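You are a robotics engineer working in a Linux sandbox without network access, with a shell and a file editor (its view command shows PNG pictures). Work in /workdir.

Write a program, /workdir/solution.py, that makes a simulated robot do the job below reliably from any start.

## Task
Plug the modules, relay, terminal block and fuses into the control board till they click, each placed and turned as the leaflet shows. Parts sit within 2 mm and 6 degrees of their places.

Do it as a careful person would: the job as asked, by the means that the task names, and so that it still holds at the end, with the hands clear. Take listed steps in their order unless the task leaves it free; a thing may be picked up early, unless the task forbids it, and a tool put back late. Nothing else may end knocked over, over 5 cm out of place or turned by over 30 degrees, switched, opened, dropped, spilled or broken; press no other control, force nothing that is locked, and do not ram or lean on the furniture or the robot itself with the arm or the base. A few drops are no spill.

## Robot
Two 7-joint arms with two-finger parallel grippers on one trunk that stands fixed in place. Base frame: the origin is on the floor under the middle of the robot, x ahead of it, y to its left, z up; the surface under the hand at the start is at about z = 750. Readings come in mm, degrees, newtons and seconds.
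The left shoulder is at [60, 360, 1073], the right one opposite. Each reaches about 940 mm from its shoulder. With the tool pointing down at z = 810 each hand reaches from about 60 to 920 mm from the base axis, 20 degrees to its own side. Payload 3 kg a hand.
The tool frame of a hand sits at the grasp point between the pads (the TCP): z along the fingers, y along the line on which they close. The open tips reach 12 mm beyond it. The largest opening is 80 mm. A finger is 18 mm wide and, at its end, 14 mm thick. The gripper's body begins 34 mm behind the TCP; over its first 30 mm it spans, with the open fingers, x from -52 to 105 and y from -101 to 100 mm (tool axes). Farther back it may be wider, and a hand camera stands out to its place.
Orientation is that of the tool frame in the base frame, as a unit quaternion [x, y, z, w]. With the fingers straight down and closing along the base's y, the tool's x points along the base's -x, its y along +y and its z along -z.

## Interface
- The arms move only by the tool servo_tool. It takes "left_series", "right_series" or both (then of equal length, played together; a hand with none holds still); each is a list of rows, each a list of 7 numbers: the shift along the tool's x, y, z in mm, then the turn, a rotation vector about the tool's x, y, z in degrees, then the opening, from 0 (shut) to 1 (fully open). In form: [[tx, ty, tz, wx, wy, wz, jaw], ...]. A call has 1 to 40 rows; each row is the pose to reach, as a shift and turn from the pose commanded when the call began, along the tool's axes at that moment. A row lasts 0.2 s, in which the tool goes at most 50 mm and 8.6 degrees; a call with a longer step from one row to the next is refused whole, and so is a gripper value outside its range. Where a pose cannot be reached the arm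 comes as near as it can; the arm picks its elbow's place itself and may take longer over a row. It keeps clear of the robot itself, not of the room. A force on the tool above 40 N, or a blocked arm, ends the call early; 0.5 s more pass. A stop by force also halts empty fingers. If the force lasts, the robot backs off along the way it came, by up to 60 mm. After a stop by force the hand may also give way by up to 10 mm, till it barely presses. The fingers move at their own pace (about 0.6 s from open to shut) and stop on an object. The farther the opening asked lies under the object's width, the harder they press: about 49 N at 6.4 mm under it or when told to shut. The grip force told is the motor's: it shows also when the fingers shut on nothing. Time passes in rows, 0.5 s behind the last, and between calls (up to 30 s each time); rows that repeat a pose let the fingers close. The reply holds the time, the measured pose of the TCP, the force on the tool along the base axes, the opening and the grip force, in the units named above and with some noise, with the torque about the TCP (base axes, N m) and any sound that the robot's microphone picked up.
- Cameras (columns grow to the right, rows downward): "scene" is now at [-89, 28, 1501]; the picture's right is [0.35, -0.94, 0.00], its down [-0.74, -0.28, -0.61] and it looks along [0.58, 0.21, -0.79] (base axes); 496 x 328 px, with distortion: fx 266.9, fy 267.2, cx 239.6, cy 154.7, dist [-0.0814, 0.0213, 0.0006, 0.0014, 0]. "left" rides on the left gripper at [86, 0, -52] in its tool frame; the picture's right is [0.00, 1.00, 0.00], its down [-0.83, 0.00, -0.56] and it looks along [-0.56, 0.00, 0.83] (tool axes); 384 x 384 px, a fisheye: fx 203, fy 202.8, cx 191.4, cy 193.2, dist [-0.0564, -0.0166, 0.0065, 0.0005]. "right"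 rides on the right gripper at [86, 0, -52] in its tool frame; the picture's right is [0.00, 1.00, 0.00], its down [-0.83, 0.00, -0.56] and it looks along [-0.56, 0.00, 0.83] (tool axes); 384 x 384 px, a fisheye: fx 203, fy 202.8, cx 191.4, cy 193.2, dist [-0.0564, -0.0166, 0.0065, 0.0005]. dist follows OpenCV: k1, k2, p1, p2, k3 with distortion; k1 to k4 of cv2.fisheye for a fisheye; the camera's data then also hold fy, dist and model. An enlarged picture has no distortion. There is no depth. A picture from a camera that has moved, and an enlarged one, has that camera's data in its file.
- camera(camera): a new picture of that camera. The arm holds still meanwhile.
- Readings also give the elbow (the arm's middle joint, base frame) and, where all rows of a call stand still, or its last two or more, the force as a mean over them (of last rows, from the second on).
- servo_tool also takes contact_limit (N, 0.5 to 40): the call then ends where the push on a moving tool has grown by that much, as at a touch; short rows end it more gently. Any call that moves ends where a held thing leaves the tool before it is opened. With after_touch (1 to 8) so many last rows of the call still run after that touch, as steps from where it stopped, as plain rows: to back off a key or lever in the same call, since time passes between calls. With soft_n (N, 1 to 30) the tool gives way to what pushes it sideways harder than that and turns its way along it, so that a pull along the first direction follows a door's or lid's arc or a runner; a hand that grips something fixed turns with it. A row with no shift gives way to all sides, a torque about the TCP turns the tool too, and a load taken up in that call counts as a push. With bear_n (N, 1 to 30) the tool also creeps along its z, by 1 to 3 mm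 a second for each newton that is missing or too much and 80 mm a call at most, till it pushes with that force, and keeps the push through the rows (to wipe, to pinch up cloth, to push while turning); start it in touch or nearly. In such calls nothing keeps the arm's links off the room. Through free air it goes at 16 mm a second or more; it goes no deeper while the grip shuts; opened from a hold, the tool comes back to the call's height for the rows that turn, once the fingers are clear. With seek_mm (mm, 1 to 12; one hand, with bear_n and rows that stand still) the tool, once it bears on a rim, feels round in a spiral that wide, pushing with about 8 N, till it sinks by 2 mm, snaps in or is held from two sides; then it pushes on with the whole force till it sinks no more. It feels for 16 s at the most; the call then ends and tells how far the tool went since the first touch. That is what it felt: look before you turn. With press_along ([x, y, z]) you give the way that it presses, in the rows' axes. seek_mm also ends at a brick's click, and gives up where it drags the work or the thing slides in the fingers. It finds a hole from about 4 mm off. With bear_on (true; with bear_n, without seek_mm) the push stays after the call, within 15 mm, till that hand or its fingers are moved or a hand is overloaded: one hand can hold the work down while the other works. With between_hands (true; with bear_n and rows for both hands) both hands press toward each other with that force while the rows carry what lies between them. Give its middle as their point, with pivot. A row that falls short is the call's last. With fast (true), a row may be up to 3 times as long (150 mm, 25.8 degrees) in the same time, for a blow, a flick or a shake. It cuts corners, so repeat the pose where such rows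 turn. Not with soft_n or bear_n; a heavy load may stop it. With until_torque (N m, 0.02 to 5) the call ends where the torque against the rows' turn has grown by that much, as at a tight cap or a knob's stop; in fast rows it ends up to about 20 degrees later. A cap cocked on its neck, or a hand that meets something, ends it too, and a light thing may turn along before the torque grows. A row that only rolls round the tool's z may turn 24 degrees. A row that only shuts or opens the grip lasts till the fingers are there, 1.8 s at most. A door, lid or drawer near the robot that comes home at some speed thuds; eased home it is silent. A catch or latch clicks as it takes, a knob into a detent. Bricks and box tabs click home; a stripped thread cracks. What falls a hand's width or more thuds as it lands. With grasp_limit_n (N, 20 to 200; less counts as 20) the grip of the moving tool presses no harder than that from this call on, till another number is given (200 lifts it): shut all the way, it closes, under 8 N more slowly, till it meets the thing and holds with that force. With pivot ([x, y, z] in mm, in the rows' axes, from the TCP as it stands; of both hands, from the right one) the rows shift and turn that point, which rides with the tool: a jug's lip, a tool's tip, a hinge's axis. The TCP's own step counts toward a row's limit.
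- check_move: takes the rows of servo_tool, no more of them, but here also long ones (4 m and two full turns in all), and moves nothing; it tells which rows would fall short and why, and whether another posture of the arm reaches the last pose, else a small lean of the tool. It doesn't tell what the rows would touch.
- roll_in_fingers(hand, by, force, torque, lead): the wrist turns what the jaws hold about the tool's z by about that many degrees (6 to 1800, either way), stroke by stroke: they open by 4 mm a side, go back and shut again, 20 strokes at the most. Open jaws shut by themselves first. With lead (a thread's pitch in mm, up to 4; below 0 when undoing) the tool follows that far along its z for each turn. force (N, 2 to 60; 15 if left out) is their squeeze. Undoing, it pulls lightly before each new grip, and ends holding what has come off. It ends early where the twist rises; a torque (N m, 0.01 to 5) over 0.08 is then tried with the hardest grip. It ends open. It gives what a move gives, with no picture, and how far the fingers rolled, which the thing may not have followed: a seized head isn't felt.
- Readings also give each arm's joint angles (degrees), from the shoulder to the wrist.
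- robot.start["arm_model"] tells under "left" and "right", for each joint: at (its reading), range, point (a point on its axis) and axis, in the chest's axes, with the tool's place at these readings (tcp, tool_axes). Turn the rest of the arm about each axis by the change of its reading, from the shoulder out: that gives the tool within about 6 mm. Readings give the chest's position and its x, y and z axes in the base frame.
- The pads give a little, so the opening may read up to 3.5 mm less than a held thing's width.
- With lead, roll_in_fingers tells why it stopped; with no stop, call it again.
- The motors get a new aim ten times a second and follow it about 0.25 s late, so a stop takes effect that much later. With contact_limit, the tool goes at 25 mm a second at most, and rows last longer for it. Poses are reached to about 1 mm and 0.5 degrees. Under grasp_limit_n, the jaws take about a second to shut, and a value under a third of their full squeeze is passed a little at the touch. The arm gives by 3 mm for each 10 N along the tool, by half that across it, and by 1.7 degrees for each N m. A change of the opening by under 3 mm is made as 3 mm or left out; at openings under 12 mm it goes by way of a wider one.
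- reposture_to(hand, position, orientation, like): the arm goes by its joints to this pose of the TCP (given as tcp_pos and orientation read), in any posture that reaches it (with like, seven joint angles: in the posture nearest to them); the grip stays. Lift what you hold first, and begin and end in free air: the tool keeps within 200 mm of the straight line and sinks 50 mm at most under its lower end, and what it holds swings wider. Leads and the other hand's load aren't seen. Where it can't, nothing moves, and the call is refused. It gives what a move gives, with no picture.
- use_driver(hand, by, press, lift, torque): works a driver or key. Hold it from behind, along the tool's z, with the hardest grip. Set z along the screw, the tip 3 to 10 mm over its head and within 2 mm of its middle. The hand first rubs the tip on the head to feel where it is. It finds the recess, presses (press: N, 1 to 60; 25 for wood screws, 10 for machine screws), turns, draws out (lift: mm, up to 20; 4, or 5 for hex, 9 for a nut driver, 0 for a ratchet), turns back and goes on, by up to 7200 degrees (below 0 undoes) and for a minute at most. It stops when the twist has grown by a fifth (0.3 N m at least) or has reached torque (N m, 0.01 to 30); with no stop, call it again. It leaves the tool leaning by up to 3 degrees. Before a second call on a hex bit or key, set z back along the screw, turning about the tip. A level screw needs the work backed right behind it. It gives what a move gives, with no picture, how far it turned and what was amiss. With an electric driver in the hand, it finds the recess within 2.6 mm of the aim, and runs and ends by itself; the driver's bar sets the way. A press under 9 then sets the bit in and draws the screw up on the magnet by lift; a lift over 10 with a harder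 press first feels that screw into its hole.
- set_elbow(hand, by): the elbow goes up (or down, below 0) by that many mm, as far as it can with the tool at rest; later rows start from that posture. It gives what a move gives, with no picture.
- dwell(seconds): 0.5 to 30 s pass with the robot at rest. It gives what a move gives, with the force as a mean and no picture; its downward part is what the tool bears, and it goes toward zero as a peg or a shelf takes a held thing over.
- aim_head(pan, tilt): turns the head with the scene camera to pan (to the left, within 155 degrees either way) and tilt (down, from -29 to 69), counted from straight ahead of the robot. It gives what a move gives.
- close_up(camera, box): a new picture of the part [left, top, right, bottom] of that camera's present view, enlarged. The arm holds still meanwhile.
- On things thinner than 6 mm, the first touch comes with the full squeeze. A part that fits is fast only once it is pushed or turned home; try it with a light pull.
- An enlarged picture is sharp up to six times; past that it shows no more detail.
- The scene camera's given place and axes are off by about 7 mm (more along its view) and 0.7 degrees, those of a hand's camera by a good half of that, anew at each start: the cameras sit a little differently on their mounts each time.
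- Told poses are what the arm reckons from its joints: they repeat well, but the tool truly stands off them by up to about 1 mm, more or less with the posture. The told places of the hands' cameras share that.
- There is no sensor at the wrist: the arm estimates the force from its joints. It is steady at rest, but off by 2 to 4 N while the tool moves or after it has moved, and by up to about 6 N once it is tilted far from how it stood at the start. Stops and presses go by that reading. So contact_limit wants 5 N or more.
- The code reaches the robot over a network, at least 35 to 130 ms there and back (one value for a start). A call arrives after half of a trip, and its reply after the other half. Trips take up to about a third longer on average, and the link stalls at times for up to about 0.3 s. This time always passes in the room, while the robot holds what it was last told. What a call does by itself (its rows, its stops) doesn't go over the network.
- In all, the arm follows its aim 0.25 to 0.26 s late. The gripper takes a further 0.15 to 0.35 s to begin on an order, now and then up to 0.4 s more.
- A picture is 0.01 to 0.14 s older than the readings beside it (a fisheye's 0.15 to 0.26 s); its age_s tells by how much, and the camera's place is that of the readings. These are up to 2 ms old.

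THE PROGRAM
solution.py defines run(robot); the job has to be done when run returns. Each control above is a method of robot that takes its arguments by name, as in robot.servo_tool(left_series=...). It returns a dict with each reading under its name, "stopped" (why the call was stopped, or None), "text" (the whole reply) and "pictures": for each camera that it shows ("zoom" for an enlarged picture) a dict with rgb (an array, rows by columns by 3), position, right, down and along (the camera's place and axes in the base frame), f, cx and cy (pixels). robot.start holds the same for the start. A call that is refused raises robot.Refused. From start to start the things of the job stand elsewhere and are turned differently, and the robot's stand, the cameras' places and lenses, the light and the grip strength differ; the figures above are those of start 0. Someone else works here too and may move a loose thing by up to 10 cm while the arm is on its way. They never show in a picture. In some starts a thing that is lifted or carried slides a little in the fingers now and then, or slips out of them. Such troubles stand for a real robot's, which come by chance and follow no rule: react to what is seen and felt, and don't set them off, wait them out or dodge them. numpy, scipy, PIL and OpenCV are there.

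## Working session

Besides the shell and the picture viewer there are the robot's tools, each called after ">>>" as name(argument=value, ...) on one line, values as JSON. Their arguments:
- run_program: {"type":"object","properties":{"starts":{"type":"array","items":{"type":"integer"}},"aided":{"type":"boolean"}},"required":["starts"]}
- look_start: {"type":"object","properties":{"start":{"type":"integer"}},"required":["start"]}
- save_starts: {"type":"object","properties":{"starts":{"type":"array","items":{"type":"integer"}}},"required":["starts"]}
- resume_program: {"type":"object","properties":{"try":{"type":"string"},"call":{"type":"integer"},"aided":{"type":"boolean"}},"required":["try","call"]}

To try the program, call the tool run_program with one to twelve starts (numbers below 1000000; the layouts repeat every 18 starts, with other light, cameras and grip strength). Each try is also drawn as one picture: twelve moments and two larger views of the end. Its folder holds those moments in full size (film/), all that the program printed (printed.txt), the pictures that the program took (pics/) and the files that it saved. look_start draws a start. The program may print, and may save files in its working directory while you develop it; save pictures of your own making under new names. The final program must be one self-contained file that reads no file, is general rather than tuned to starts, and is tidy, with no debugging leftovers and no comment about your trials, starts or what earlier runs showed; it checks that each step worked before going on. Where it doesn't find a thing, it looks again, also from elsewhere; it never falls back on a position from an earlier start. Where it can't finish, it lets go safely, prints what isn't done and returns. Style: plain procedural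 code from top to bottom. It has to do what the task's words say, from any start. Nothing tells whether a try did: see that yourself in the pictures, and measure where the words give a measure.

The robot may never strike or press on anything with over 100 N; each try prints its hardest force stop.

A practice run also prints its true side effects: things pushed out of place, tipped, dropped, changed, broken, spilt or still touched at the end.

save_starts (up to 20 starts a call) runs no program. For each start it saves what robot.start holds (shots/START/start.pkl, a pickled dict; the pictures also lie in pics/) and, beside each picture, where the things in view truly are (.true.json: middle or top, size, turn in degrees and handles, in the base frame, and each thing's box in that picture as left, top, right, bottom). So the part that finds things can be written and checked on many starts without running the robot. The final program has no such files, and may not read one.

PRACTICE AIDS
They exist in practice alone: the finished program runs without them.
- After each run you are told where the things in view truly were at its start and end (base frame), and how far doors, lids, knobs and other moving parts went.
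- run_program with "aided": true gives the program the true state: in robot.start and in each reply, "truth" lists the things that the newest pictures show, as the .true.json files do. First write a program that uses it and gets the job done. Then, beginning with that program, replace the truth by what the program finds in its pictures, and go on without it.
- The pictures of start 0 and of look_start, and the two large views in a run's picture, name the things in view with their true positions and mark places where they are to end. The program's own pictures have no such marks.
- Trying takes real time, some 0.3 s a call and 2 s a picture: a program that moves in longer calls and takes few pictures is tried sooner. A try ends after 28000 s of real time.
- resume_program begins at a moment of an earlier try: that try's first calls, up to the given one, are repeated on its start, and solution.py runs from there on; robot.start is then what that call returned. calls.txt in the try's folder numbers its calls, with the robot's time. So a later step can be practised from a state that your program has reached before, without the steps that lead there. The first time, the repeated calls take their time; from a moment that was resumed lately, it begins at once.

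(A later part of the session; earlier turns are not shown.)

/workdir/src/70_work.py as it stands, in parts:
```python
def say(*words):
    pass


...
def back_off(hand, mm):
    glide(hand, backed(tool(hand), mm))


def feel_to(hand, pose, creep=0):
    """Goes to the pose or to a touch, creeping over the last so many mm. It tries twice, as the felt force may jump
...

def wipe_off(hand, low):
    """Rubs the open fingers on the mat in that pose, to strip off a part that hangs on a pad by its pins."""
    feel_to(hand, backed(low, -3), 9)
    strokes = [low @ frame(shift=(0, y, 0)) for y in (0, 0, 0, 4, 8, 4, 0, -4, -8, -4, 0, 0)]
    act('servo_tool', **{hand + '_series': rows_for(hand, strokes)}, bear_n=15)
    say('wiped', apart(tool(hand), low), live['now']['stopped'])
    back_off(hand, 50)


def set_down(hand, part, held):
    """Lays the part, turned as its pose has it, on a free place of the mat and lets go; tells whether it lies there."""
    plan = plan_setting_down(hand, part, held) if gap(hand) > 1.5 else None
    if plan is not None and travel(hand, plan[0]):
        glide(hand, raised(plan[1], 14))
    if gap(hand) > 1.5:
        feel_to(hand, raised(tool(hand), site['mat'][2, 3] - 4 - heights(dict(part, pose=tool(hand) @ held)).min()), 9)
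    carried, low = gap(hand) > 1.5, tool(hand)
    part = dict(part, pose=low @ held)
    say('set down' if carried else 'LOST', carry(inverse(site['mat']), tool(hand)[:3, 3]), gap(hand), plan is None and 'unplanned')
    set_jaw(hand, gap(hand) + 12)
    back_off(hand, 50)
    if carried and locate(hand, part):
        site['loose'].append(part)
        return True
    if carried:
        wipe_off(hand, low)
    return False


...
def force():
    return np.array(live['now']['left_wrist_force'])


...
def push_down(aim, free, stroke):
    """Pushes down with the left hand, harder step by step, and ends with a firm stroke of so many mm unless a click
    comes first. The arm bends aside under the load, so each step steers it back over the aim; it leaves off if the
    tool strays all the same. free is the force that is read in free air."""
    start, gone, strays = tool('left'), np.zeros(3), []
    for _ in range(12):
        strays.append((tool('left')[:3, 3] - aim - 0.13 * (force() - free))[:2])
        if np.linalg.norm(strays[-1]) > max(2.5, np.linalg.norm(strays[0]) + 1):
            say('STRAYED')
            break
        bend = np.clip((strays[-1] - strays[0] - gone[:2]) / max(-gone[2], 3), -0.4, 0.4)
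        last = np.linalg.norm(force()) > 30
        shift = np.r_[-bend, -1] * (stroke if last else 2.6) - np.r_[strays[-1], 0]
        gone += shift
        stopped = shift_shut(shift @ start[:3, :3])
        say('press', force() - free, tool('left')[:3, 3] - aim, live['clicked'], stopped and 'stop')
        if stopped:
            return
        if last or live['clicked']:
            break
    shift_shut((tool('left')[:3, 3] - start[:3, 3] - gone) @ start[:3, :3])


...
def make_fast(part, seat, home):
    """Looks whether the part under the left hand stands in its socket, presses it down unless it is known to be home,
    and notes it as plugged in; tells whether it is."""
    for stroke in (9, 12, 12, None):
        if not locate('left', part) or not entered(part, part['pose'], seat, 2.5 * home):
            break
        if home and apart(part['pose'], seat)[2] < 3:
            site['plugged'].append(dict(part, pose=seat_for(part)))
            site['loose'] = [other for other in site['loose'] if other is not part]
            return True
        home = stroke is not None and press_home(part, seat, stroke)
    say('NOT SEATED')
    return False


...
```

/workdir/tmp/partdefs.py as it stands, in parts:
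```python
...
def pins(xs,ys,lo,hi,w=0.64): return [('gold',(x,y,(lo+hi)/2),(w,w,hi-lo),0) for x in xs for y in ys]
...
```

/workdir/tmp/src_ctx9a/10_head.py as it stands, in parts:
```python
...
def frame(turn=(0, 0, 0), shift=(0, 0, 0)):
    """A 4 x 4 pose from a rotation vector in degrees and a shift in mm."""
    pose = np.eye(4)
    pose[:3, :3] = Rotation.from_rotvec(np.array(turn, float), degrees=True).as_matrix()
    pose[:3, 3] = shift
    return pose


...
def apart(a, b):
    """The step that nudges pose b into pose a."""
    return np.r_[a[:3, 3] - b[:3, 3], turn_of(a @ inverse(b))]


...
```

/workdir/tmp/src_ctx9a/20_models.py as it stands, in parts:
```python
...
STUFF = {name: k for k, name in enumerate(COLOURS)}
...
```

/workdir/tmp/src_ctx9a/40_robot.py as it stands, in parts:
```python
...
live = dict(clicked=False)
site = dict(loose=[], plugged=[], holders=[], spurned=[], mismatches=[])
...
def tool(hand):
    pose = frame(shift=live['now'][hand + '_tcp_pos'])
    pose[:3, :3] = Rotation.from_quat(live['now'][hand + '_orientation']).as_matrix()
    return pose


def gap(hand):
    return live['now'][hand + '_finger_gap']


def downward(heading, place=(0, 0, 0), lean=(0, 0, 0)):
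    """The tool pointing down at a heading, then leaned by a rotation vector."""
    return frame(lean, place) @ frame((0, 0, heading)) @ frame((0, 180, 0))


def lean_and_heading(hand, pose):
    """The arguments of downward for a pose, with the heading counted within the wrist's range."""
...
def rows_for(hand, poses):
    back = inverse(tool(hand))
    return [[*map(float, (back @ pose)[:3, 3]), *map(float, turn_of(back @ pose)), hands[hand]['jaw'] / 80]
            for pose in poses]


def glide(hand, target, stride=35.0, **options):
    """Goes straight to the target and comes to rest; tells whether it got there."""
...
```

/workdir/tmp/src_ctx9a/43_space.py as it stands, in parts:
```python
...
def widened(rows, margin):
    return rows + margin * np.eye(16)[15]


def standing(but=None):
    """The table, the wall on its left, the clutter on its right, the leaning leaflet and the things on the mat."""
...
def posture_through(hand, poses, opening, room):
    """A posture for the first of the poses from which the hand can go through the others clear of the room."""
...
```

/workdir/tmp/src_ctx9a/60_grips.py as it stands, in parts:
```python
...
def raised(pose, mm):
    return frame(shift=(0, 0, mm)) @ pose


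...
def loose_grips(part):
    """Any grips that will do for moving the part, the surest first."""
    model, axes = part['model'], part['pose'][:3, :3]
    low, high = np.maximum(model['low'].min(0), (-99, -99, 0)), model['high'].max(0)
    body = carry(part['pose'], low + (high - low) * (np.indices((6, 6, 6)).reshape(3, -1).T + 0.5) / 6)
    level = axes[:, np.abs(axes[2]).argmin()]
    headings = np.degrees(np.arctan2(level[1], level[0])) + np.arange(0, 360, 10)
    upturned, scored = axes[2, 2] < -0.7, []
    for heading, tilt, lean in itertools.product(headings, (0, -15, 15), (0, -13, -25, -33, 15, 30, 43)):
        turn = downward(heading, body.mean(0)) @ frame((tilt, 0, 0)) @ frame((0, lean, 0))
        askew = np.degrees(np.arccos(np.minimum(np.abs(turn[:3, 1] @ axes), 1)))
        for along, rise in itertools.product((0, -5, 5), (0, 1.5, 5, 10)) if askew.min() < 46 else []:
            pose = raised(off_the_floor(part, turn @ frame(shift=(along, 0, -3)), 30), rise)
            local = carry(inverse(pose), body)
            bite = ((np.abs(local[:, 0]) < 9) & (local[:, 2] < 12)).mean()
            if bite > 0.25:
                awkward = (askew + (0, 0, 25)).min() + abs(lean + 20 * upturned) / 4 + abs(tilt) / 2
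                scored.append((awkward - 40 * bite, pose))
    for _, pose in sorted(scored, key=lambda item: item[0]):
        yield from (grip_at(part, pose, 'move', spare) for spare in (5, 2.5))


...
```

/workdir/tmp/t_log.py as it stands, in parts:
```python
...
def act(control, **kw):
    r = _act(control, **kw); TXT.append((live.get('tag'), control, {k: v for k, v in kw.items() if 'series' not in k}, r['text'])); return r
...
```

```bash
cd /workdir && python3 - <<'E'
p='/workdir/src/70_work.py'; s=open(p).read()
a=s.index('def wipe_off'); b=s.index('def set_down')
s=s[:a]+'''def wipe_off(hand, low):
    """Rubs the open fingers on the mat, upright at that pose, to strip off a part that hangs on a pad by its pins."""
    upright = downward(lean_and_heading(hand, low)[3], (*low[:2, 3], site['mat'][2, 3] + 12))
    if posture_through(hand, [raised(upright, 40), upright], gap(hand) + 20, widened(standing(), -1)) is None:
        return
    glide(hand, raised(upright, 35))
    feel_to(hand, raised(upright, -3))
    strokes = [tool(hand) @ frame(shift=(0, y, 0)) for y in (0, 0, 0, 5, 10, 5, 0, -5, -10, -5, 0, 0)]
    act('servo_tool', **{hand + '_series': rows_for(hand, strokes)}, bear_n=28)
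    say('wiped', apart(tool(hand), upright), live['now']['stopped'])
    back_off(hand, 50)


'''+s[b:]
s=s.replace('''    """Pushes down with the left hand, harder step by step, and ends with a firm stroke of so many mm unless a click
    comes first. The arm bends aside under the load, so each step steers it back over the aim; it leaves off if the
    tool strays all the same. free is the force that is read in free air."""''','''    """Pushes down with the left hand, harder step by step, and ends with a firm stroke of so many mm unless the part
    has clicked home by then. The arm bends aside under the load, so each step steers it back over the aim; it leaves
    off if the tool strays all the same. free is the force that is read in free air."""''')
s=s.replace("        if last or live['clicked']:\n            break","        if last or (live['clicked'] and np.linalg.norm(force()) > 23):\n            break")
s=s.replace("        if home and apart(part['pose'], seat)[2] < 3:","        if home and apart(part['pose'], seat)[2] < (1 if stroke == 9 else 3):")
s=s.replace('''    """Looks whether the part under the left hand stands in its socket, presses it down unless it is known to be home,
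    and notes it as plugged in; tells whether it is."""''','''    """Looks whether the part under the left hand stands in its socket, presses it down unless it has clicked and is
    seen to be right home, and notes it as plugged in; tells whether it is."""''')
open(p,'w').write(s)
p='/workdir/src/60_grips.py'; s=open(p).read()
s=s.replace('''    """Any grips that will do for moving the part, the surest first."""''','''    """Any grips that will do for moving the part, the surest first. Last come those in which a lone row of pins could
    get wedged in a pad's groove."""''')
s=s.replace('''                scored.append((awkward - 40 * bite, pose))''','''                wedging = askew.argmin() == 2 and STUFF['gold'] in model['stuff'] and any((tilt, along, rise))
                scored.append((awkward + 99 * wedging - 40 * bite, pose))''')
open(p,'w').write(s)
E
tmp/build.sh tmp/t_log.py tmp/t_say.py
cat tmp/build.sh; cat src/30_vision.py src/35_search.py
```

```text
1892 solution.py
#!/bin/bash
# usage: build.sh [extra files appended]
cd /workdir
python3 - "$@" <<'P'
import glob,sys
parts=[open(f).read().strip('\n') for f in sorted(glob.glob('src/[0-9]*.py'))+sys.argv[1:]]
open('solution.py','w').write('\n\n\n'.join(parts)+'\n')
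P
python3 -m py_compile solution.py && wc -l solution.py
INNER_WEIGHT = 0.3


def project(view, points):
    local = carry(view['inward'], points)
    if 'dist' not in view:
        return local[..., :2] / np.maximum(local[..., 2:], 1.0) * view['f'] + view['centre']
    off = np.linalg.norm(local[..., :2], axis=-1, keepdims=True) + 1e-9
    angle = np.arctan2(off, local[..., 2:])
    return local[..., :2] / off * angle * np.polyval([*view['dist'][::-1], 1], angle ** 2) * view['f'] + view['centre']


def rays(view, pixels):
    flat = (np.asarray(pixels, float) - view['centre']) / view['f']
    return unit(np.concatenate([flat, np.ones(flat.shape[:-1] + (1,))], -1) @ view['pose'][:3, :3].T)


def placed(view, pose):
    return dict(view, pose=pose, inward=inverse(pose))


def cast(eye, ways, low, high):
    """Distance along each ray to each axis-parallel box, infinite where it misses."""
    slow = (1 / np.where(np.abs(ways) < 1e-7, 1e-7, ways)).astype(np.float32)
    near, far = np.float32(0), np.float32(np.inf)
    for k in range(3):
        a = slow[:, k, None] * (low[:, k] - eye[k]).astype(np.float32)
        b = slow[:, k, None] * (high[:, k] - eye[k]).astype(np.float32)
        near, far = np.maximum(near, np.minimum(a, b)), np.minimum(far, np.maximum(a, b))
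    return np.where(far > near, near, np.inf)


def screen_distance(view, ways):
    """How far each ray gets before it meets something known to stand in the view."""
    reach = np.full(len(ways), np.inf)
    for pose, low, high in view['screens']:
        eye = carry(inverse(pose), view['pose'][:3, 3])
        reach = np.minimum(reach, cast(eye, ways @ pose[:3, :3], low, high).min(1))
    return reach


def stuff_along(model, pose, view, ways):
    """The model's stuff that each ray meets first, or BACKGROUND, and the distance to it."""
    eye = carry(inverse(pose), view['pose'][:3, 3])
    reach = cast(eye, ways @ pose[:3, :3], model['low'], model['high'])
    first = reach.min(1)
    return np.where(np.isfinite(first), model['stuff'][reach.argmin(1)], BACKGROUND), first


def misfit(colours, stuff):
    index = np.clip(colours / 4, 0, 63).astype(int)
    return MISFITS[index[..., 0], index[..., 1], index[..., 2], stuff]


def sample(view, pixels):
    grid = pixels.astype(np.float32)
    return cv2.remap(view['image'], grid[..., 0], grid[..., 1], cv2.INTER_LINEAR, borderMode=cv2.BORDER_REPLICATE)


def inside(view, pixels, margin=3):
    return ((pixels > margin) & (pixels < np.array(view['image'].shape[1::-1]) - 1 - margin)).all(-1)


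def seen_edges(model, pose, view):
    """The model's edge points that the view should show: pixel, outward normal, stuff on both sides, and
    how each moves along its normal when the pose is nudged."""
    camera = view['pose'][:3, 3]
    eye = carry(inverse(pose), camera)
    toward = eye - model['points']
    facing = (np.einsum('nk,nfk->nf', toward, model['faces']) > 0).sum(1)
    world = carry(pose, model['points'])
    pixels = project(view, world)
    pick = np.nonzero((facing > 0) & inside(view, pixels))[0]
    length = np.linalg.norm(toward[pick], axis=1)
    reach = cast(eye, -toward[pick] / length[:, None], model['low'], model['high'])
    reach[np.arange(len(pick)), model['owner'][pick]] = np.inf
    clear = np.minimum(reach.min(1, initial=np.inf), screen_distance(view, unit(world[pick] - camera)))
    pick = pick[clear > length - 0.1]
    world, pixels = world[pick], pixels[pick]
    along = unit(project(view, world + 0.1 * model['runs'][pick] @ pose[:3, :3].T) - pixels + 1e-9)
    normal = along[:, ::-1] * [1, -1]
    outward = project(view, world + 0.1 * model['faces'][pick].sum(1) @ pose[:3, :3].T) - pixels
    normal *= np.where((outward * normal).sum(1) < 0, -1, 1)[:, None]
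    slope = np.stack([((project(view, world + 0.1 * e) - pixels) * normal).sum(1) * 10 for e in (EX, EY, EZ)], 1)
    own = model['stuff'][model['owner'][pick]]
    beyond = stuff_along(model, pose, view, rays(view, pixels + 1.5 * normal))[0]
    outline = facing[pick] == 1
    return dict(pick=pick, pixels=pixels, normal=normal, own=own, beyond=np.where(outline, beyond, own),
                outline=outline, slope=np.c_[slope, np.radians(np.cross(world - pose[:3, 3], slope))])


def edge_profiles(view, edges, steps):
    tangent = edges['normal'][:, ::-1] * [1, -1]
    line = edges['pixels'][:, None] + edges['normal'][:, None] * steps[:, None]
    return sum(sample(view, line + k * tangent[:, None]) for k in (-1.5, 0, 1.5)) / 3


def border_strength(view, edges, steps):
    """Along each edge point's normal, how much each place looks like the border between its two stuffs (0 to 1)."""
    colours = edge_profiles(view, edges, steps)
    lean = np.clip(misfit(colours, edges['beyond'][:, None]) - misfit(colours, edges['own'][:, None]), -1.5, 1.5)
    kernel = np.array([[1, 1, 1, 0, -1, -1, -1]], np.float32) / 9
    return np.maximum(cv2.filter2D(lean.astype(np.float32), -1, kernel, borderType=cv2.BORDER_REPLICATE), 0)


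def best_peaks(strength, steps, reach):
    """For each row the offset and height of its best peak, near ones preferred."""
    middle = strength[:, 1:-1]
    peaks = (middle >= strength[:, 2:]) & (middle > strength[:, :-2]) & (np.abs(steps[1:-1]) <= reach)
    peaks &= (strength[:, 2:] > 0) & (strength[:, :-2] > 0)
    worth = np.where(peaks, np.sqrt(middle) * np.exp(-0.5 * (steps[1:-1] / reach) ** 2), 0)
    rows, k = np.arange(len(worth)), worth.argmax(1) + 1
    a, b, c = strength[rows, k - 1], strength[rows, k], strength[rows, k + 1]
    offset = steps[k] + (steps[1] - steps[0]) * np.clip(0.5 * (a - c) / np.minimum(a - 2 * b + c, -1e-6), -1, 1)
    return offset, np.where(worth.max(1) > 0, b, 0)


def edge_offsets(model, pose, view, reach, sharp):
    """Finds the model's edges within reach (mm) of where the pose puts them: by colour, or by contrast if sharp.
    Gives the edges, their offsets in pixels, their weights and the reach in pixels."""
    edges = seen_edges(model, pose, view)
    usable = ((edges['own'] != edges['beyond']) | sharp) & ((edges['own'] != STUFF['gold']) | (reach < PITCH / 3))
    edges = {key: value[usable] for key, value in edges.items()}
    reach = max(reach * view['f'] / np.linalg.norm(pose[:3, 3] - view['pose'][:3, 3]), 1.5)
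    if not len(edges['pick']):
        return edges, np.zeros(0), np.zeros(0), reach
    if sharp:
        steps = np.arange(-reach - 2, reach + 2.1, 0.5)
        colours = edge_profiles(view, edges, steps)
        contrast = np.linalg.norm(colours[:, 2:] - colours[:, :-2], axis=2)
        rise = cv2.filter2D(misfit(colours, edges['own'][:, None]), -1, np.array([[-1, -1, -1, 0, 1, 1, 1]]) / 3)
        contrast[(rise[:, 1:-1] < -0.4) & (edges['own'] != edges['beyond'])[:, None]] = 0
        offset, height = best_peaks(contrast, steps[1:-1], reach)
        weight = np.clip((height - 3) / 12, 0, 1) * np.where(edges['outline'], 1, INNER_WEIGHT)
    else:
        stride = max(reach / 10, 0.7)
        steps = np.arange(-reach - 4 * stride, reach + 4.1 * stride, stride)
        offset, weight = best_peaks(border_strength(view, edges, steps), steps, reach)
    return edges, offset, weight, reach


def align(model, pose, views, reaches, sharp=False, doubt=None, prior=None):
    """Moves the pose till the model's edges lie on those of the views. doubt is the 6 x 6 covariance of the prior
    pose. Gives the pose, the share of edges that agree and the information that the views hold about the pose."""
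    stiff = np.linalg.inv(np.diag([20.0] * 3 + [30.0] * 3) ** 2 if doubt is None else doubt)
    prior = pose if prior is None else prior
    agreed, known = 0.0, np.zeros((6, 6))
    for reach in reaches:
        found = [edge_offsets(model, pose, view, reach, sharp) for view in views]
        slope = np.concatenate([f[0]['slope'] / f[3] for f in found])
        offset = np.concatenate([f[1] / f[3] for f in found])
        weight = np.concatenate([f[2] for f in found])
        if weight.sum() < 5:
            return pose, 0.0, np.zeros((6, 6))
        step = np.zeros(6)
        for width in (1.0, 0.6, 0.4, 0.3, 0.25):
            trust = weight / (1 + ((offset - slope @ step) / width) ** 2) ** 2
            known = slope.T * trust @ slope
            step = np.linalg.solve(known + stiff, slope.T @ (trust * offset) + stiff @ apart(prior, pose))
        pose = nudged(pose, step)
        counted = np.concatenate([(f[0]['own'] != f[0]['beyond']) | (f[0]['own'] == BACKGROUND) for f in found])
        agreed = ((weight > 0.2) & (np.abs(offset - slope @ step) < 0.5))[counted].sum() / max(counted.sum(), 1)
    return pose, agreed, known


def edge_candidates(model, pose, view, reach):
    """For each edge point that the view should show: how it moves when the pose is nudged, and the offsets (mm) and
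    weights of the likeliest edges in the picture within reach of it."""
    edges = seen_edges(model, pose, view)
    edges = {key: value[edges['own'] != STUFF['gold']] for key, value in edges.items()}
    if not len(edges['pick']):
        return np.zeros((3, 0, 6))
    scale = view['f'] / np.linalg.norm(pose[:3, 3] - view['pose'][:3, 3])
    steps = np.arange(-reach * scale - 3, reach * scale + 3, 0.5)
    colours = edge_profiles(view, edges, steps)
    contrast = np.linalg.norm(colours[:, 7:-3] - colours[:, 3:-7], axis=2)
    suits = np.exp(-misfit(colours, edges['own'][:, None]) / 2)
    inner, outer = suits[:, :-10], suits[:, 10:]
    apt = np.where((edges['own'] == edges['beyond'])[:, None], np.minimum(inner, outer), inner * (1.2 - outer))
    weight = np.clip((contrast - 4) / 14, 0, 1) * (0.25 + np.minimum(1.5 * apt, 0.75))
    weight *= contrast >= cv2.dilate(contrast, np.ones((1, 7)))
    best = np.argsort(-weight, axis=1)[:, :6]
    return edges['slope'] / scale, steps[5:-5][best] / scale, np.take_along_axis(weight, best, 1)


def hunt(model, pose, view, doubt, prior):
    """Aligns the model from many starts round the pose at once, each as far off as the doubt allows, and gives the
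    pose in which most edges agree."""
    slope, offsets, weights = (column.astype(np.float32) for column in edge_candidates(model, pose, view, 3.5))
    stiff, wish = np.linalg.inv(doubt) * 0.25, apart(prior, pose)
    steps = np.random.default_rng(0).multivariate_normal(np.zeros(6), doubt, 160) * np.linspace(0, 1.2, 160)[:, None]
    products = (slope[:, :, None] * slope[:, None]).reshape(-1, 36)
    for width in (0.5, 0.5, 0.4, 0.4, 0.3, 0.3, 0.2, 0.2, 0.15, 0.15):
        misses = offsets - (steps.astype(np.float32) @ slope.T)[..., None]
        pulls = weights / (1 + (misses / width) ** 2) ** 2
        total = pulls.sum(2) + 0.3
        known = ((1 - 0.3 / total) @ products).reshape(-1, 6, 6) + stiff
        push = ((pulls * misses).sum(2) / total) @ slope + (wish - steps) @ stiff
        steps += 1.5 * np.linalg.solve(known, push[..., None])[..., 0]
    score = pulls.max(2).sum(1) - 4 * ((wish - steps) @ stiff * (wish - steps)).sum(1)
    return nudged(pose, steps[score.argmax()])


def agreement(model, pose, view):
    """The share of the model's edges that the view bears out."""
    _, offsets, weights = edge_candidates(model, pose, view, 0.6)
    return (weights / (1 + (offsets / 0.3) ** 2) ** 2).max(1).sum() / (len(weights) + 10)


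def tracked(model, pose, view, doubt=np.diag([2, 2, 2, 6, 6, 6]) ** 2):
    """The pose within the doubt of the given one that the view's edges bear out best."""
    found = pose
    for _ in range(3):
        last, found = found, hunt(model, found, view, doubt, pose)
        if close(found, last, 0.6, 2):
            break
    return found
COMMON = [STUFF[name] for name in ('black', 'steel', 'cream', 'wood')]


def grid_round(view, point, radius, count):
    """A square grid of places that faces the camera and covers a ball round the point, and its mesh in mm."""
    ticks = np.linspace(-radius, radius, count)
    offset = point - view['pose'][:3, 3]
    across = unit(np.cross(view['pose'][:3, 1], offset))
    return point + ticks[None, :, None] * across + ticks[:, None, None] * np.cross(unit(offset), across), ticks[1] - ticks[0]


def patch_of(view, places, mesh):
    """What the view shows toward a grid of places: for each ray how much better each stuff explains its colour than
    what would lie there anyway."""
    pixels = project(view, places)
    ways = unit(places - view['pose'][:3, 3]).reshape(-1, 3)
    colours, seen = sample(view, pixels).reshape(-1, 3), inside(view, pixels, 0).ravel()
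    costs = misfit(colours, slice(None))
    plain = np.minimum(costs[:, BACKGROUND], costs[:, COMMON].min(1) + 0.7)
    for model, pose in view['backdrop']:
        plain = np.minimum(plain, costs[np.arange(len(costs)), stuff_along(model, pose, view, ways)[0]])
    gain = np.clip(plain[:, None] - costs, -2, 2) * seen[:, None]
    gain[:, BACKGROUND] = 0
    return dict(view=view, places=places, mesh=mesh, ways=ways, gain=gain,
                screened=np.where(seen, screen_distance(view, ways), 0))


def evidence(model, pose, patches):
    """How well colours and edges bear the pose out: summed in square mm a view, and as a mean from -2 to 3."""
    total, area = 0.0, 1e-9
    for patch in patches:
        stuff, distance = stuff_along(model, pose, patch['view'], patch['ways'])
        hit = np.nonzero(distance < patch['screened'])[0]
        edges, _, weight, _ = edge_offsets(model, pose, patch['view'], 0.5, True)
        support = (weight / np.where(edges['outline'], 1, INNER_WEIGHT)).sum() / max(len(weight), 1)
        total += (patch['gain'][hit, stuff[hit]] + support).sum() * patch['mesh'] ** 2
        area += len(hit) * patch['mesh'] ** 2
    return total / len(patches), total / area


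def nearest_point(eyes, ways, guess, pull):
    """The point nearest to all the rays, drawn lightly toward the guess."""
    across = np.eye(3) - ways[:, :, None] * ways[:, None, :]
    return np.linalg.solve(across.sum(0) + pull * np.eye(3), np.einsum('nij,nj->i', across, eyes) + pull * guess)


def slid(model, turn, point, patches):
    """The model in that turn, slid from the point to where the coarse patches show it best, and its score."""
    pose = nudged(turn, np.r_[point - carry(turn, model['middle']), 0, 0, 0])
    score, eyes, ways = 0.0, [], []
    for patch in patches:
        places, count = patch['places'], len(patch['places'])
        drawn = stuff_along(model, pose, patch['view'], patch['ways'])[0].reshape(count, count)
        gain = np.pad(patch['gain'].reshape(count, count, -1), ((7, 7), (7, 7), (0, 0)))
        match = sum(cv2.matchTemplate(gain[..., k].copy(), (drawn == k).astype(np.float32), cv2.TM_CCORR)
                    for k in set(model['stuff']))
        row, column = np.array(np.unravel_index(match.argmax(), match.shape)) - 7
        eyes.append(patch['view']['pose'][:3, 3])
        ways.append(point + row * (places[1, 0] - places[0, 0]) + column * (places[0, 1] - places[0, 0]) - eyes[-1])
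        score += match.max() * patch['mesh'] ** 2
    return score, nudged(pose, np.r_[nearest_point(np.array(eyes), unit(np.array(ways)), point, 0.01) - point, 0, 0, 0])


def distinct(scored, count, degrees):
    """The best few of the scored poses that differ from one another in their turn."""
    kept = []
    for _, pose in sorted(scored, key=lambda item: -item[0]):
        if len(kept) < count and all(np.linalg.norm(apart(pose, other)[3:]) > degrees for other in kept):
            kept.append(pose)
    return kept


def rough_poses(model, point, views):
    """The likeliest ways in which the part may lie or lean near the point."""
    patches = [patch_of(view, *grid_round(view, point, model['radius'] + 4, 44)) for view in views]
    for patch in patches:
        patch['gain'][patch['screened'] < np.linalg.norm(point - patch['view']['pose'][:3, 3])] = 0
    sides = [(0, 0, 0), (180, 0, 0), (90, 0, 0), (-90, 0, 0), (0, 90, 0), (0, -90, 0)]
    lying = [slid(model, frame((0, 0, heading)) @ frame(side), point, patches)
             for side in sides for heading in range(0, 360, 15)]
    leaning = [slid(model, frame(lean) @ pose, point, patches) for pose in distinct(lying, 16, 25)
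               for lean in ((30, 0, 0), (-30, 0, 0), (0, 30, 0), (0, -30, 0))]
    return distinct(lying, 7, 35) + distinct(leaning, 3, 35)


def twins(model, pose):
    """The pose turned by half turns about the part's own axes, which leave its outline much the same."""
    middle = frame(shift=(model['middle'] * EZ))
    return [pose @ middle @ frame(180 * axis) @ inverse(middle) for axis in (EX, EY)] + [pose @ frame((0, 0, 180))]


def settled(model, pose, views, reaches=(3, 2.5, 2, 1.5, 1.2, 1)):
    return align(model, align(model, pose, views, reaches)[0], views, (0.8, 0.6, 0.4), sharp=True)[0]


def dressed(view, things):
    """The view with known things in it, which hide what is behind them and account for their own colours."""
    return dict(view, backdrop=things, screens=view['screens'] + [(pose, m['low'], m['high']) for m, pose in things])


def best_pose(model, point, views, known=()):
    """The pose near the point that suits the views best, with its summed and its mean evidence."""
    patches = [patch_of(view, *grid_round(view, point, model['radius'] + 10, 150)) for view in views]
    poses = [settled(model, pose, views) for pose in [*known, *rough_poses(model, point, views)]]
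    best = max(poses, key=lambda pose: evidence(model, pose, patches))
    best = max([best] + [settled(model, twin, views) for twin in twins(model, best)[:2]],
               key=lambda pose: evidence(model, pose, patches))
    best = max([best, twins(model, best)[2]], key=lambda pose: evidence(model, pose, patches))
    return best, *evidence(model, best, patches)
```

>>> run_program(starts=[18,19,20,21,22,28,29,31,32,33,43])

```text
start 18: the program ran to its end; ended at 1059 s after 685 calls; force stops 5, the hardest at 49 N; side effects: none; picture: runs/032_start18/film.png
truly, at the start (base frame, mm): purple driver module middle [532.0, 489.0, 759.0], turned 51.0 degrees; purple driver module middle [444.0, 463.0, 759.0], turned -137.0 degrees; purple driver module middle [339.0, 137.0, 759.0], turned 132.0 degrees; green driver module middle [384.0, 377.0, 759.0], turned 56.0 degrees; processor module middle [348.0, 195.0, 760.0], turned 10.0 degrees; red blade fuse middle [401.0, 147.0, 754.0], turned 13.0 degrees; blue blade fuse middle [542.0, 162.0, 759.0], turned -171.0 degrees; orange relay middle [334.0, 270.0, 760.0], turned 79.0 degrees; terminal block middle [556.0, 218.0, 762.0], turned -66.0 degrees; glue bottle cap middle [470.0, -120.0, 901.0], turned -90.0 degrees; parts holder middle [496.0, 133.0, 759.0], turned -96.0 degrees; glue bottle middle [470.0, -120.0, 821.0], turned -90.0 degrees; control board leaflet middle [746.0, 335.0, 885.0], turned -107.0 degrees
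truly, at the end (base frame, mm): purple driver module middle [527.0, 311.0, 783.0], turned -91.0 degrees; purple driver module middle [527.0, 349.0, 783.0], turned -90.0 degrees; purple driver module middle [527.0, 387.0, 783.0], turned -91.0 degrees; green driver module middle [527.0, 273.0, 783.0], turned -90.0 degrees; processor module middle [475.0, 377.0, 780.0], turned -90.0 degrees; red blade fuse middle [491.0, 311.0, 781.0], turned -90.0 degrees; blue blade fuse middle [461.0, 311.0, 781.0], turned -90.0 degrees; orange relay middle [491.0, 272.0, 783.0], turned -90.0 degrees; terminal block middle [459.0, 272.0, 781.0], turned -90.0 degrees; glue bottle cap middle [470.0, -120.0, 901.0], turned -90.0 degrees; glue bottle middle [470.0, -120.0, 821.0], turned -90.0 degrees
All parts are plugged in.
plugged 9 cpu 157

start 19: the program ran to its end; ended at 1034 s after 671 calls; force stops 0; side effects: none; picture: runs/032_start19/film.png
truly, at the start (base frame, mm): purple driver module middle [601.0, 395.0, 759.0], turned -22.0 degrees; purple driver module middle [519.0, 494.0, 759.0], turned 93.0 degrees; purple driver module middle [527.0, 37.0, 759.0], turned -86.0 degrees; green driver module middle [776.0, 72.0, 759.0], turned -172.0 degrees; processor module middle [535.0, 160.0, 760.0], turned 92.0 degrees; red blade fuse middle [547.0, 394.0, 754.0], turned 175.0 degrees; orange relay middle [578.0, 79.0, 760.0], turned 167.0 degrees; terminal block middle [588.0, 271.0, 758.0], turned -119.0 degrees; glue bottle cap middle [670.0, -170.0, 901.0], turned -90.0 degrees; glue bottle middle [670.0, -170.0, 821.0], turned -90.0 degrees
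truly, at the end (base frame, mm): purple driver module middle [727.0, 299.0, 783.0], turned -90.0 degrees; purple driver module middle [727.0, 261.0, 783.0], turned -90.0 degrees; purple driver module middle [727.0, 337.0, 783.0], turned -90.0 degrees; green driver module middle [727.0, 223.0, 783.0], turned -90.0 degrees; processor module middle [675.0, 327.0, 780.0], turned -90.0 degrees; red blade fuse middle [691.0, 261.0, 781.0], turned -90.0 degrees; blue blade fuse middle [661.0, 261.0, 781.0], turned -90.0 degrees; orange relay middle [691.0, 222.0, 783.0], turned -90.0 degrees; terminal block middle [659.0, 222.0, 781.0], turned -90.0 degrees; glue bottle cap middle [670.0, -170.0, 901.0], turned -90.0 degrees; glue bottle middle [670.0, -170.0, 821.0], turned -90.0 degrees
All parts are plugged in.
plugged 9 cpu 155

start 20: the program ran to its end; ended at 1143 s after 733 calls; force stops 0; side effects: none; picture: runs/032_start20/film.png
truly, at the start (base frame, mm): purple driver module middle [572.0, 405.0, 759.0], turned 178.0 degrees; purple driver module middle [603.0, 249.0, 759.0], turned -54.0 degrees; purple driver module middle [619.0, 353.0, 759.0], turned -163.0 degrees; green driver module middle [587.0, 175.0, 759.0], turned -42.0 degrees; processor module middle [610.0, 101.0, 760.0], turned -118.0 degrees; red blade fuse middle [566.0, 337.0, 754.0], turned 7.0 degrees; blue blade fuse middle [632.0, 197.0, 762.0], turned -60.0 degrees; orange relay middle [543.0, 258.0, 760.0], turned 27.0 degrees; terminal block middle [733.0, 51.0, 763.0], turned -150.0 degrees; glue bottle cap middle [670.0, -170.0, 901.0], turned -90.0 degrees; glue bottle middle [670.0, -170.0, 821.0], turned -90.0 degrees; parts holder middle [750.0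, 86.0, 759.0], turned -109.0 degrees
truly, at the end (base frame, mm): purple driver module middle [727.0, 261.0, 783.0], turned -90.0 degrees; purple driver module middle [727.0, 337.0, 783.0], turned -90.0 degrees; purple driver module middle [727.0, 299.0, 783.0], turned -91.0 degrees; green driver module middle [727.0, 223.0, 783.0], turned -90.0 degrees; processor module middle [675.0, 327.0, 780.0], turned -90.0 degrees; red blade fuse middle [691.0, 261.0, 781.0], turned -90.0 degrees; blue blade fuse middle [661.0, 261.0, 781.0], turned -89.0 degrees; orange relay middle [691.0, 222.0, 783.0], turned -91.0 degrees; terminal block middle [659.0, 222.0, 781.0], turned -90.0 degrees; glue bottle cap middle [670.0, -170.0, 901.0], turned -90.0 degrees; glue bottle middle [670.0, -170.0, 821.0], turned -90.0 degrees
All parts are plugged in.
plugged 9 cpu 233

start 21: the program ran to its end; ended at 894 s after 575 calls; force stops 3, the hardest at 40 N; side effects: none; picture: runs/032_start21/film.png
truly, at the start (base frame, mm): purple driver module middle [429.0, 479.0, 759.0], turned -101.0 degrees; purple driver module middle [424.0, 308.0, 759.0], turned 2.0 degrees; purple driver module middle [675.0, 403.0, 759.0], turned -100.0 degrees; green driver module middle [672.0, 320.0, 759.0], turned 19.0 degrees; processor module middle [447.0, 212.0, 760.0], turned -2.0 degrees; red blade fuse middle [481.0, 260.0, 754.0], turned -58.0 degrees; blue blade fuse middle [684.0, 249.0, 754.0], turned 14.0 degrees; orange relay middle [517.0, 234.0, 760.0], turned 170.0 degrees; terminal block middle [468.0, 385.0, 758.0], turned -43.0 degrees; glue bottle cap middle [570.0, -20.0, 901.0], turned -90.0 degrees; glue bottle middle [570.0, -20.0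, 821.0], turned -90.0 degrees; parts holder middle [587.0, 240.0, 759.0], turned -90.0 degrees
truly, at the end (base frame, mm): purple driver module middle [627.0, 449.0, 783.0], turned -90.0 degrees; purple driver module middle [627.0, 487.0, 783.0], turned -90.0 degrees; purple driver module middle [627.0, 411.0, 783.0], turned -90.0 degrees; green driver module middle [627.0, 373.0, 783.0], turned -91.0 degrees; processor module middle [575.0, 476.0, 780.0], turned -90.0 degrees; red blade fuse middle [591.0, 410.0, 782.0], turned -90.0 degrees; blue blade fuse middle [561.0, 411.0, 781.0], turned -90.0 degrees; orange relay middle [591.0, 372.0, 783.0], turned -90.0 degrees; terminal block middle [559.0, 372.0, 781.0], turned -90.0 degrees; glue bottle cap middle [570.0, -20.0, 901.0], turned -90.0 degrees; glue bottle middle [570.0, -20.0, 821.0], turned -90.0 degrees
All parts are plugged in.
plugged 9 cpu 139

start 22: the program ran to its end; ended at 939 s after 582 calls; force stops 4, the hardest at 52 N; side effects: none; picture: runs/032_start22/film.png
truly, at the start (base frame, mm): purple driver module middle [407.0, 190.0, 759.0], turned 77.0 degrees; purple driver module middle [589.0, 450.0, 759.0], turned -172.0 degrees; purple driver module middle [385.0, 91.0, 759.0], turned -105.0 degrees; green driver module middle [445.0, 97.0, 759.0], turned -104.0 degrees; processor module middle [457.0, 380.0, 760.0], turned 47.0 degrees; red blade fuse middle [386.0, 249.0, 754.0], turned 48.0 degrees; blue blade fuse middle [403.0, 306.0, 754.0], turned -74.0 degrees; orange relay middle [448.0, 147.0, 760.0], turned -88.0 degrees; terminal block middle [624.0, 142.0, 758.0], turned 30.0 degrees; glue bottle cap middle [520.0, -120.0, 901.0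], turned -90.0 degrees; glue bottle middle [520.0, -120.0, 821.0], turned -90.0 degrees; parts holder middle [537.0, 140.0, 759.0], turned -90.0 degrees; control board leaflet middle [789.0, 320.0, 885.0], turned -90.0 degrees
truly, at the end (base frame, mm): purple driver module middle [577.0, 349.0, 783.0], turned -91.0 degrees; purple driver module middle [577.0, 311.0, 783.0], turned -90.0 degrees; purple driver module middle [577.0, 387.0, 783.0], turned -89.0 degrees; green driver module middle [577.0, 273.0, 783.0], turned -90.0 degrees; processor module middle [525.0, 377.0, 780.0], turned -90.0 degrees; red blade fuse middle [541.0, 311.0, 781.0], turned -89.0 degrees; blue blade fuse middle [511.0, 311.0, 781.0], turned -90.0 degrees; orange relay middle [541.0, 272.0, 783.0], turned -90.0 degrees; terminal block middle [509.0, 272.0, 781.0], turned -90.0 degrees; glue bottle cap middle [520.0, -120.0, 901.0], turned -90.0 degrees; glue bottle middle [520.0, -120.0, 821.0], turned -90.0 degrees
All parts are plugged in.
plugged 9 cpu 138

start 28: the program ran to its end; ended at 1245 s after 812 calls; force stops 10, the hardest at 53 N; side effects: none; picture: runs/032_start28/film.png
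truly, at the start (base frame, mm): purple driver module middle [563.0, 497.0, 759.0], turned -137.0 degrees; purple driver module middle [569.0, 382.0, 759.0], turned -56.0 degrees; purple driver module middle [502.0, 240.0, 759.0], turned -87.0 degrees; green driver module middle [740.0, 209.0, 759.0], turned 126.0 degrees; processor module middle [497.0, 165.0, 760.0], turned 111.0 degrees; blue blade fuse middle [548.0, 140.0, 754.0], turned 39.0 degrees; orange relay middle [553.0, 260.0, 760.0], turned -17.0 degrees; terminal block middle [605.0, 193.0, 763.0], turned 77.0 degrees; glue bottle cap middle [620.0, -70.0, 901.0], turned -90.0 degrees; glue bottle middle [620.0, -70.0, 821.0], turned -90.0 degrees; parts holder middle [637.0, 190.0, 759.0], turned -90.0 degrees
truly, at the end (base frame, mm): purple driver module middle [677.0, 361.0, 783.0], turned -89.0 degrees; purple driver module middle [677.0, 399.0, 783.0], turned -91.0 degrees; purple driver module middle [677.0, 437.0, 783.0], turned -90.0 degrees; green driver module middle [677.0, 323.0, 783.0], turned -90.0 degrees; processor module middle [625.0, 427.0, 781.0], turned -90.0 degrees; red blade fuse middle [641.0, 361.0, 781.0], turned -90.0 degrees; blue blade fuse middle [611.0, 361.0, 781.0], turned -90.0 degrees; orange relay middle [641.0, 322.0, 783.0], turned -90.0 degrees; terminal block middle [609.0, 322.0, 781.0], turned -90.0 degrees; glue bottle cap middle [620.0, -70.0, 901.0], turned -90.0 degrees; glue bottle middle [620.0, -70.0, 821.0], turned -90.0 degrees
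All parts are plugged in.
plugged 9 cpu 172

start 29: the program ran to its end; ended at 1241 s after 829 calls; force stops 5, the hardest at 92 N; side effects: none; picture: runs/032_start29/film.png
truly, at the start (base frame, mm): purple driver module middle [604.0, 498.0, 759.0], turned 137.0 degrees; purple driver module middle [433.0, 339.0, 759.0], turned 171.0 degrees; purple driver module middle [522.0, 371.0, 759.0], turned -117.0 degrees; green driver module middle [433.0, 96.0, 759.0], turned -133.0 degrees; processor module middle [480.0, 301.0, 760.0], turned 80.0 degrees; red blade fuse middle [475.0, 34.0, 754.0], turned -166.0 degrees; blue blade fuse middle [642.0, 182.0, 763.0], turned 74.0 degrees; orange relay middle [463.0, 164.0, 760.0], turned 17.0 degrees; terminal block middle [453.0, 242.0, 758.0], turned -115.0 degrees; glue bottle cap middle [570.0, -170.0, 901.0], turned -90.0 degrees; parts holder middle [587.0, 90.0, 759.0], turned -90.0 degrees; glue bottle middle [570.0, -170.0, 821.0], turned -90.0 degrees; control board leaflet middle [806.0, 264.0, 885.0], turned -97.0 degrees
truly, at the end (base frame, mm): purple driver module middle [627.0, 261.0, 783.0], turned -90.0 degrees; purple driver module middle [627.0, 299.0, 783.0], turned -90.0 degrees; purple driver module middle [627.0, 337.0, 783.0], turned -90.0 degrees; green driver module middle [627.0, 223.0, 783.0], turned -90.0 degrees; processor module middle [575.0, 327.0, 780.0], turned -91.0 degrees; red blade fuse middle [591.0, 261.0, 781.0], turned -90.0 degrees; blue blade fuse middle [561.0, 261.0, 781.0], turned -90.0 degrees; orange relay middle [591.0, 222.0, 783.0], turned -90.0 degrees; terminal block middle [559.0, 222.0, 781.0], turned -90.0 degrees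; glue bottle cap middle [570.0, -170.0, 901.0], turned -90.0 degrees; glue bottle middle [570.0, -170.0, 821.0], turned -90.0 degrees
All parts are plugged in.
plugged 9 cpu 268

start 31: the program ran to its end; ended at 954 s after 605 calls; force stops 3, the hardest at 40 N; side effects: none; picture: runs/032_start31/film.png
truly, at the start (base frame, mm): purple driver module middle [354.0, 400.0, 759.0], turned 0.0 degrees; purple driver module middle [417.0, 453.0, 759.0], turned 65.0 degrees; purple driver module middle [340.0, 208.0, 759.0], turned -145.0 degrees; green driver module middle [388.0, 198.0, 759.0], turned 176.0 degrees; processor module middle [382.0, 291.0, 760.0], turned 163.0 degrees; red blade fuse middle [368.0, 344.0, 754.0], turned 106.0 degrees; blue blade fuse middle [327.0, 531.0, 754.0], turned -33.0 degrees; orange relay middle [380.0, 157.0, 760.0], turned 89.0 degrees; terminal block middle [492.0, 267.0, 758.0], turned 94.0 degrees; glue bottle cap middle [470.0, -70.0, 901.0], turned -90.0 degrees; glue bottle middle [470.0, -70.0, 821.0], turned -90.0 degrees; parts holder middle [487.0, 190.0, 759.0], turned -90.0 degrees; control board leaflet middle [723.0, 384.0, 885.0], turned -78.0 degrees
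truly, at the end (base frame, mm): purple driver module middle [527.0, 399.0, 783.0], turned -90.0 degrees; purple driver module middle [527.0, 361.0, 783.0], turned -90.0 degrees; purple driver module middle [527.0, 437.0, 783.0], turned -90.0 degrees; green driver module middle [527.0, 323.0, 783.0], turned -90.0 degrees; processor module middle [475.0, 427.0, 780.0], turned -90.0 degrees; red blade fuse middle [491.0, 361.0, 781.0], turned -91.0 degrees; blue blade fuse middle [461.0, 361.0, 781.0], turned -91.0 degrees; orange relay middle [491.0, 322.0, 783.0], turned -91.0 degrees; terminal block middle [459.0, 322.0, 781.0], turned -90.0 degrees; glue bottle cap middle [470.0, -70.0, 901.0], turned -90.0 degrees; glue bottle middle [470.0, -70.0, 821.0], turned -90.0 degrees
All parts are plugged in.
plugged 9 cpu 161

start 32: the program ran to its end; ended at 990 s after 662 calls; force stops 3, the hardest at 48 N; side effects: none; picture: runs/032_start32/film.png
truly, at the start (base frame, mm): purple driver module middle [678.0, 517.0, 759.0], turned -109.0 degrees; purple driver module middle [561.0, 249.0, 759.0], turned 21.0 degrees; purple driver module middle [531.0, 515.0, 759.0], turned -122.0 degrees; green driver module middle [570.0, 378.0, 759.0], turned -157.0 degrees; processor module middle [522.0, 110.0, 760.0], turned 132.0 degrees; red blade fuse middle [485.0, 67.0, 754.0], turned -91.0 degrees; orange relay middle [728.0, 138.0, 760.0], turned 122.0 degrees; terminal block middle [509.0, 282.0, 758.0], turned -137.0 degrees; glue bottle cap middle [620.0, -120.0, 901.0], turned -90.0 degrees; glue bottle middle [620.0, -120.0, 821.0], turned -90.0 degrees; parts holder middle [637.0, 140.0, 759.0], turned -90.0 degrees
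truly, at the end (base frame, mm): purple driver module middle [677.0, 311.0, 783.0], turned -90.0 degrees; purple driver module middle [677.0, 387.0, 783.0], turned -90.0 degrees; purple driver module middle [677.0, 349.0, 783.0], turned -90.0 degrees; green driver module middle [516.0, 190.0, 759.0], turned -158.0 degrees; processor module middle [625.0, 376.0, 780.0], turned -90.0 degrees; red blade fuse middle [485.0, 67.0, 754.0], turned -91.0 degrees; blue blade fuse middle [733.0, 206.0, 754.0], turned -53.0 degrees; orange relay middle [728.0, 138.0, 760.0], turned 122.0 degrees; terminal block middle [509.0, 282.0, 758.0], turned -137.0 degrees; glue bottle cap middle [620.0, -120.0, 901.0], turned -90.0 degrees; glue bottle middle [620.0, -120.0, 821.0], turned -90.0 degrees
Not plugged in: green driver, relay, terminal block, red fuse, blue fuse
plugged 4 cpu 306

start 33: the program ran to its end; ended at 677 s after 689 calls; force stops 0; side effects: none; picture: runs/032_start33/film.png
truly, at the start (base frame, mm): purple driver module middle [372.0, 372.0, 759.0], turned -7.0 degrees; purple driver module middle [332.0, 275.0, 759.0], turned 137.0 degrees; purple driver module middle [447.0, 548.0, 759.0], turned -108.0 degrees; green driver module middle [364.0, 466.0, 759.0], turned -51.0 degrees; processor module middle [321.0, 204.0, 760.0], turned 78.0 degrees; red blade fuse middle [494.0, 159.0, 753.0], turned 88.0 degrees; blue blade fuse middle [463.0, 157.0, 753.0], turned -151.0 degrees; orange relay middle [286.0, 323.0, 760.0], turned -101.0 degrees; terminal block middle [309.0, 372.0, 758.0], turned 0.0 degrees; glue bottle cap middle [420.0, -20.0, 901.0], turned -90.0 degrees; glue bottle middle [420.0, -20.0, 821.0],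 turned -90.0 degrees; control board leaflet middle [656.0, 424.0, 885.0], turned -99.0 degrees; parts holder middle [437.0, 240.0, 759.0], turned -90.0 degrees
truly, at the end (base frame, mm): purple driver module middle [372.0, 372.0, 759.0], turned -7.0 degrees; purple driver module middle [332.0, 275.0, 759.0], turned 137.0 degrees; purple driver module middle [447.0, 548.0, 759.0], turned -108.0 degrees; green driver module middle [364.0, 466.0, 759.0], turned -51.0 degrees; red blade fuse middle [494.0, 159.0, 753.0], turned 88.0 degrees; blue blade fuse middle [463.0, 157.0, 753.0], turned -151.0 degrees; orange relay middle [286.0, 323.0, 760.0], turned -101.0 degrees; terminal block middle [309.0, 372.0, 758.0], turned 0.0 degrees; glue bottle cap middle [420.0, -20.0, 901.0], turned -90.0 degrees; glue bottle middle [420.0, -20.0, 821.0], turned -90.0 degrees
Not plugged in: processor, purple driver, purple driver, purple driver, green driver, relay, terminal block, red fuse, blue fuse
plugged 0 cpu 446

start 43: the program ran to its end; ended at 1144 s after 661 calls; force stops 5, the hardest at 51 N; side effects: none; picture: runs/032_start43/film.png
truly, at the start (base frame, mm): purple driver module middle [461.0, 420.0, 759.0], turned 6.0 degrees; purple driver module middle [657.0, 451.0, 759.0], turned -85.0 degrees; purple driver module middle [620.0, 395.0, 759.0], turned 92.0 degrees; green driver module middle [495.0, 173.0, 759.0], turned -111.0 degrees; processor module middle [505.0, 237.0, 760.0], turned -106.0 degrees; blue blade fuse middle [515.0, 111.0, 754.0], turned -77.0 degrees; orange relay middle [420.0, 308.0, 760.0], turned -161.0 degrees; terminal block middle [682.0, 77.0, 758.0], turned -42.0 degrees; glue bottle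 cap middle [570.0, -170.0, 901.0], turned -90.0 degrees; glue bottle middle [570.0, -170.0, 821.0], turned -90.0 degrees; parts holder middle [587.0, 90.0, 759.0], turned -90.0 degrees
truly, at the end (base frame, mm): purple driver module middle [627.0, 337.0, 783.0], turned -90.0 degrees; purple driver module middle [627.0, 261.0, 783.0], turned -90.0 degrees; purple driver module middle [627.0, 299.0, 783.0], turned -90.0 degrees; green driver module middle [627.0, 223.0, 783.0], turned -90.0 degrees; processor module middle [575.0, 327.0, 781.0], turned -90.0 degrees; red blade fuse middle [591.0, 261.0, 781.0], turned -91.0 degrees; blue blade fuse middle [561.0, 261.0, 781.0], turned -90.0 degrees; orange relay middle [591.0, 222.0, 783.0], turned -91.0 degrees; terminal block middle [559.0, 222.0, 781.0], turned -90.0 degrees; glue bottle cap middle [570.0, -170.0, 901.0], turned -90.0 degrees; glue bottle middle [570.0, -170.0, 821.0], turned -90.0 degrees
All parts are plugged in.
plugged 9 cpu 156
```

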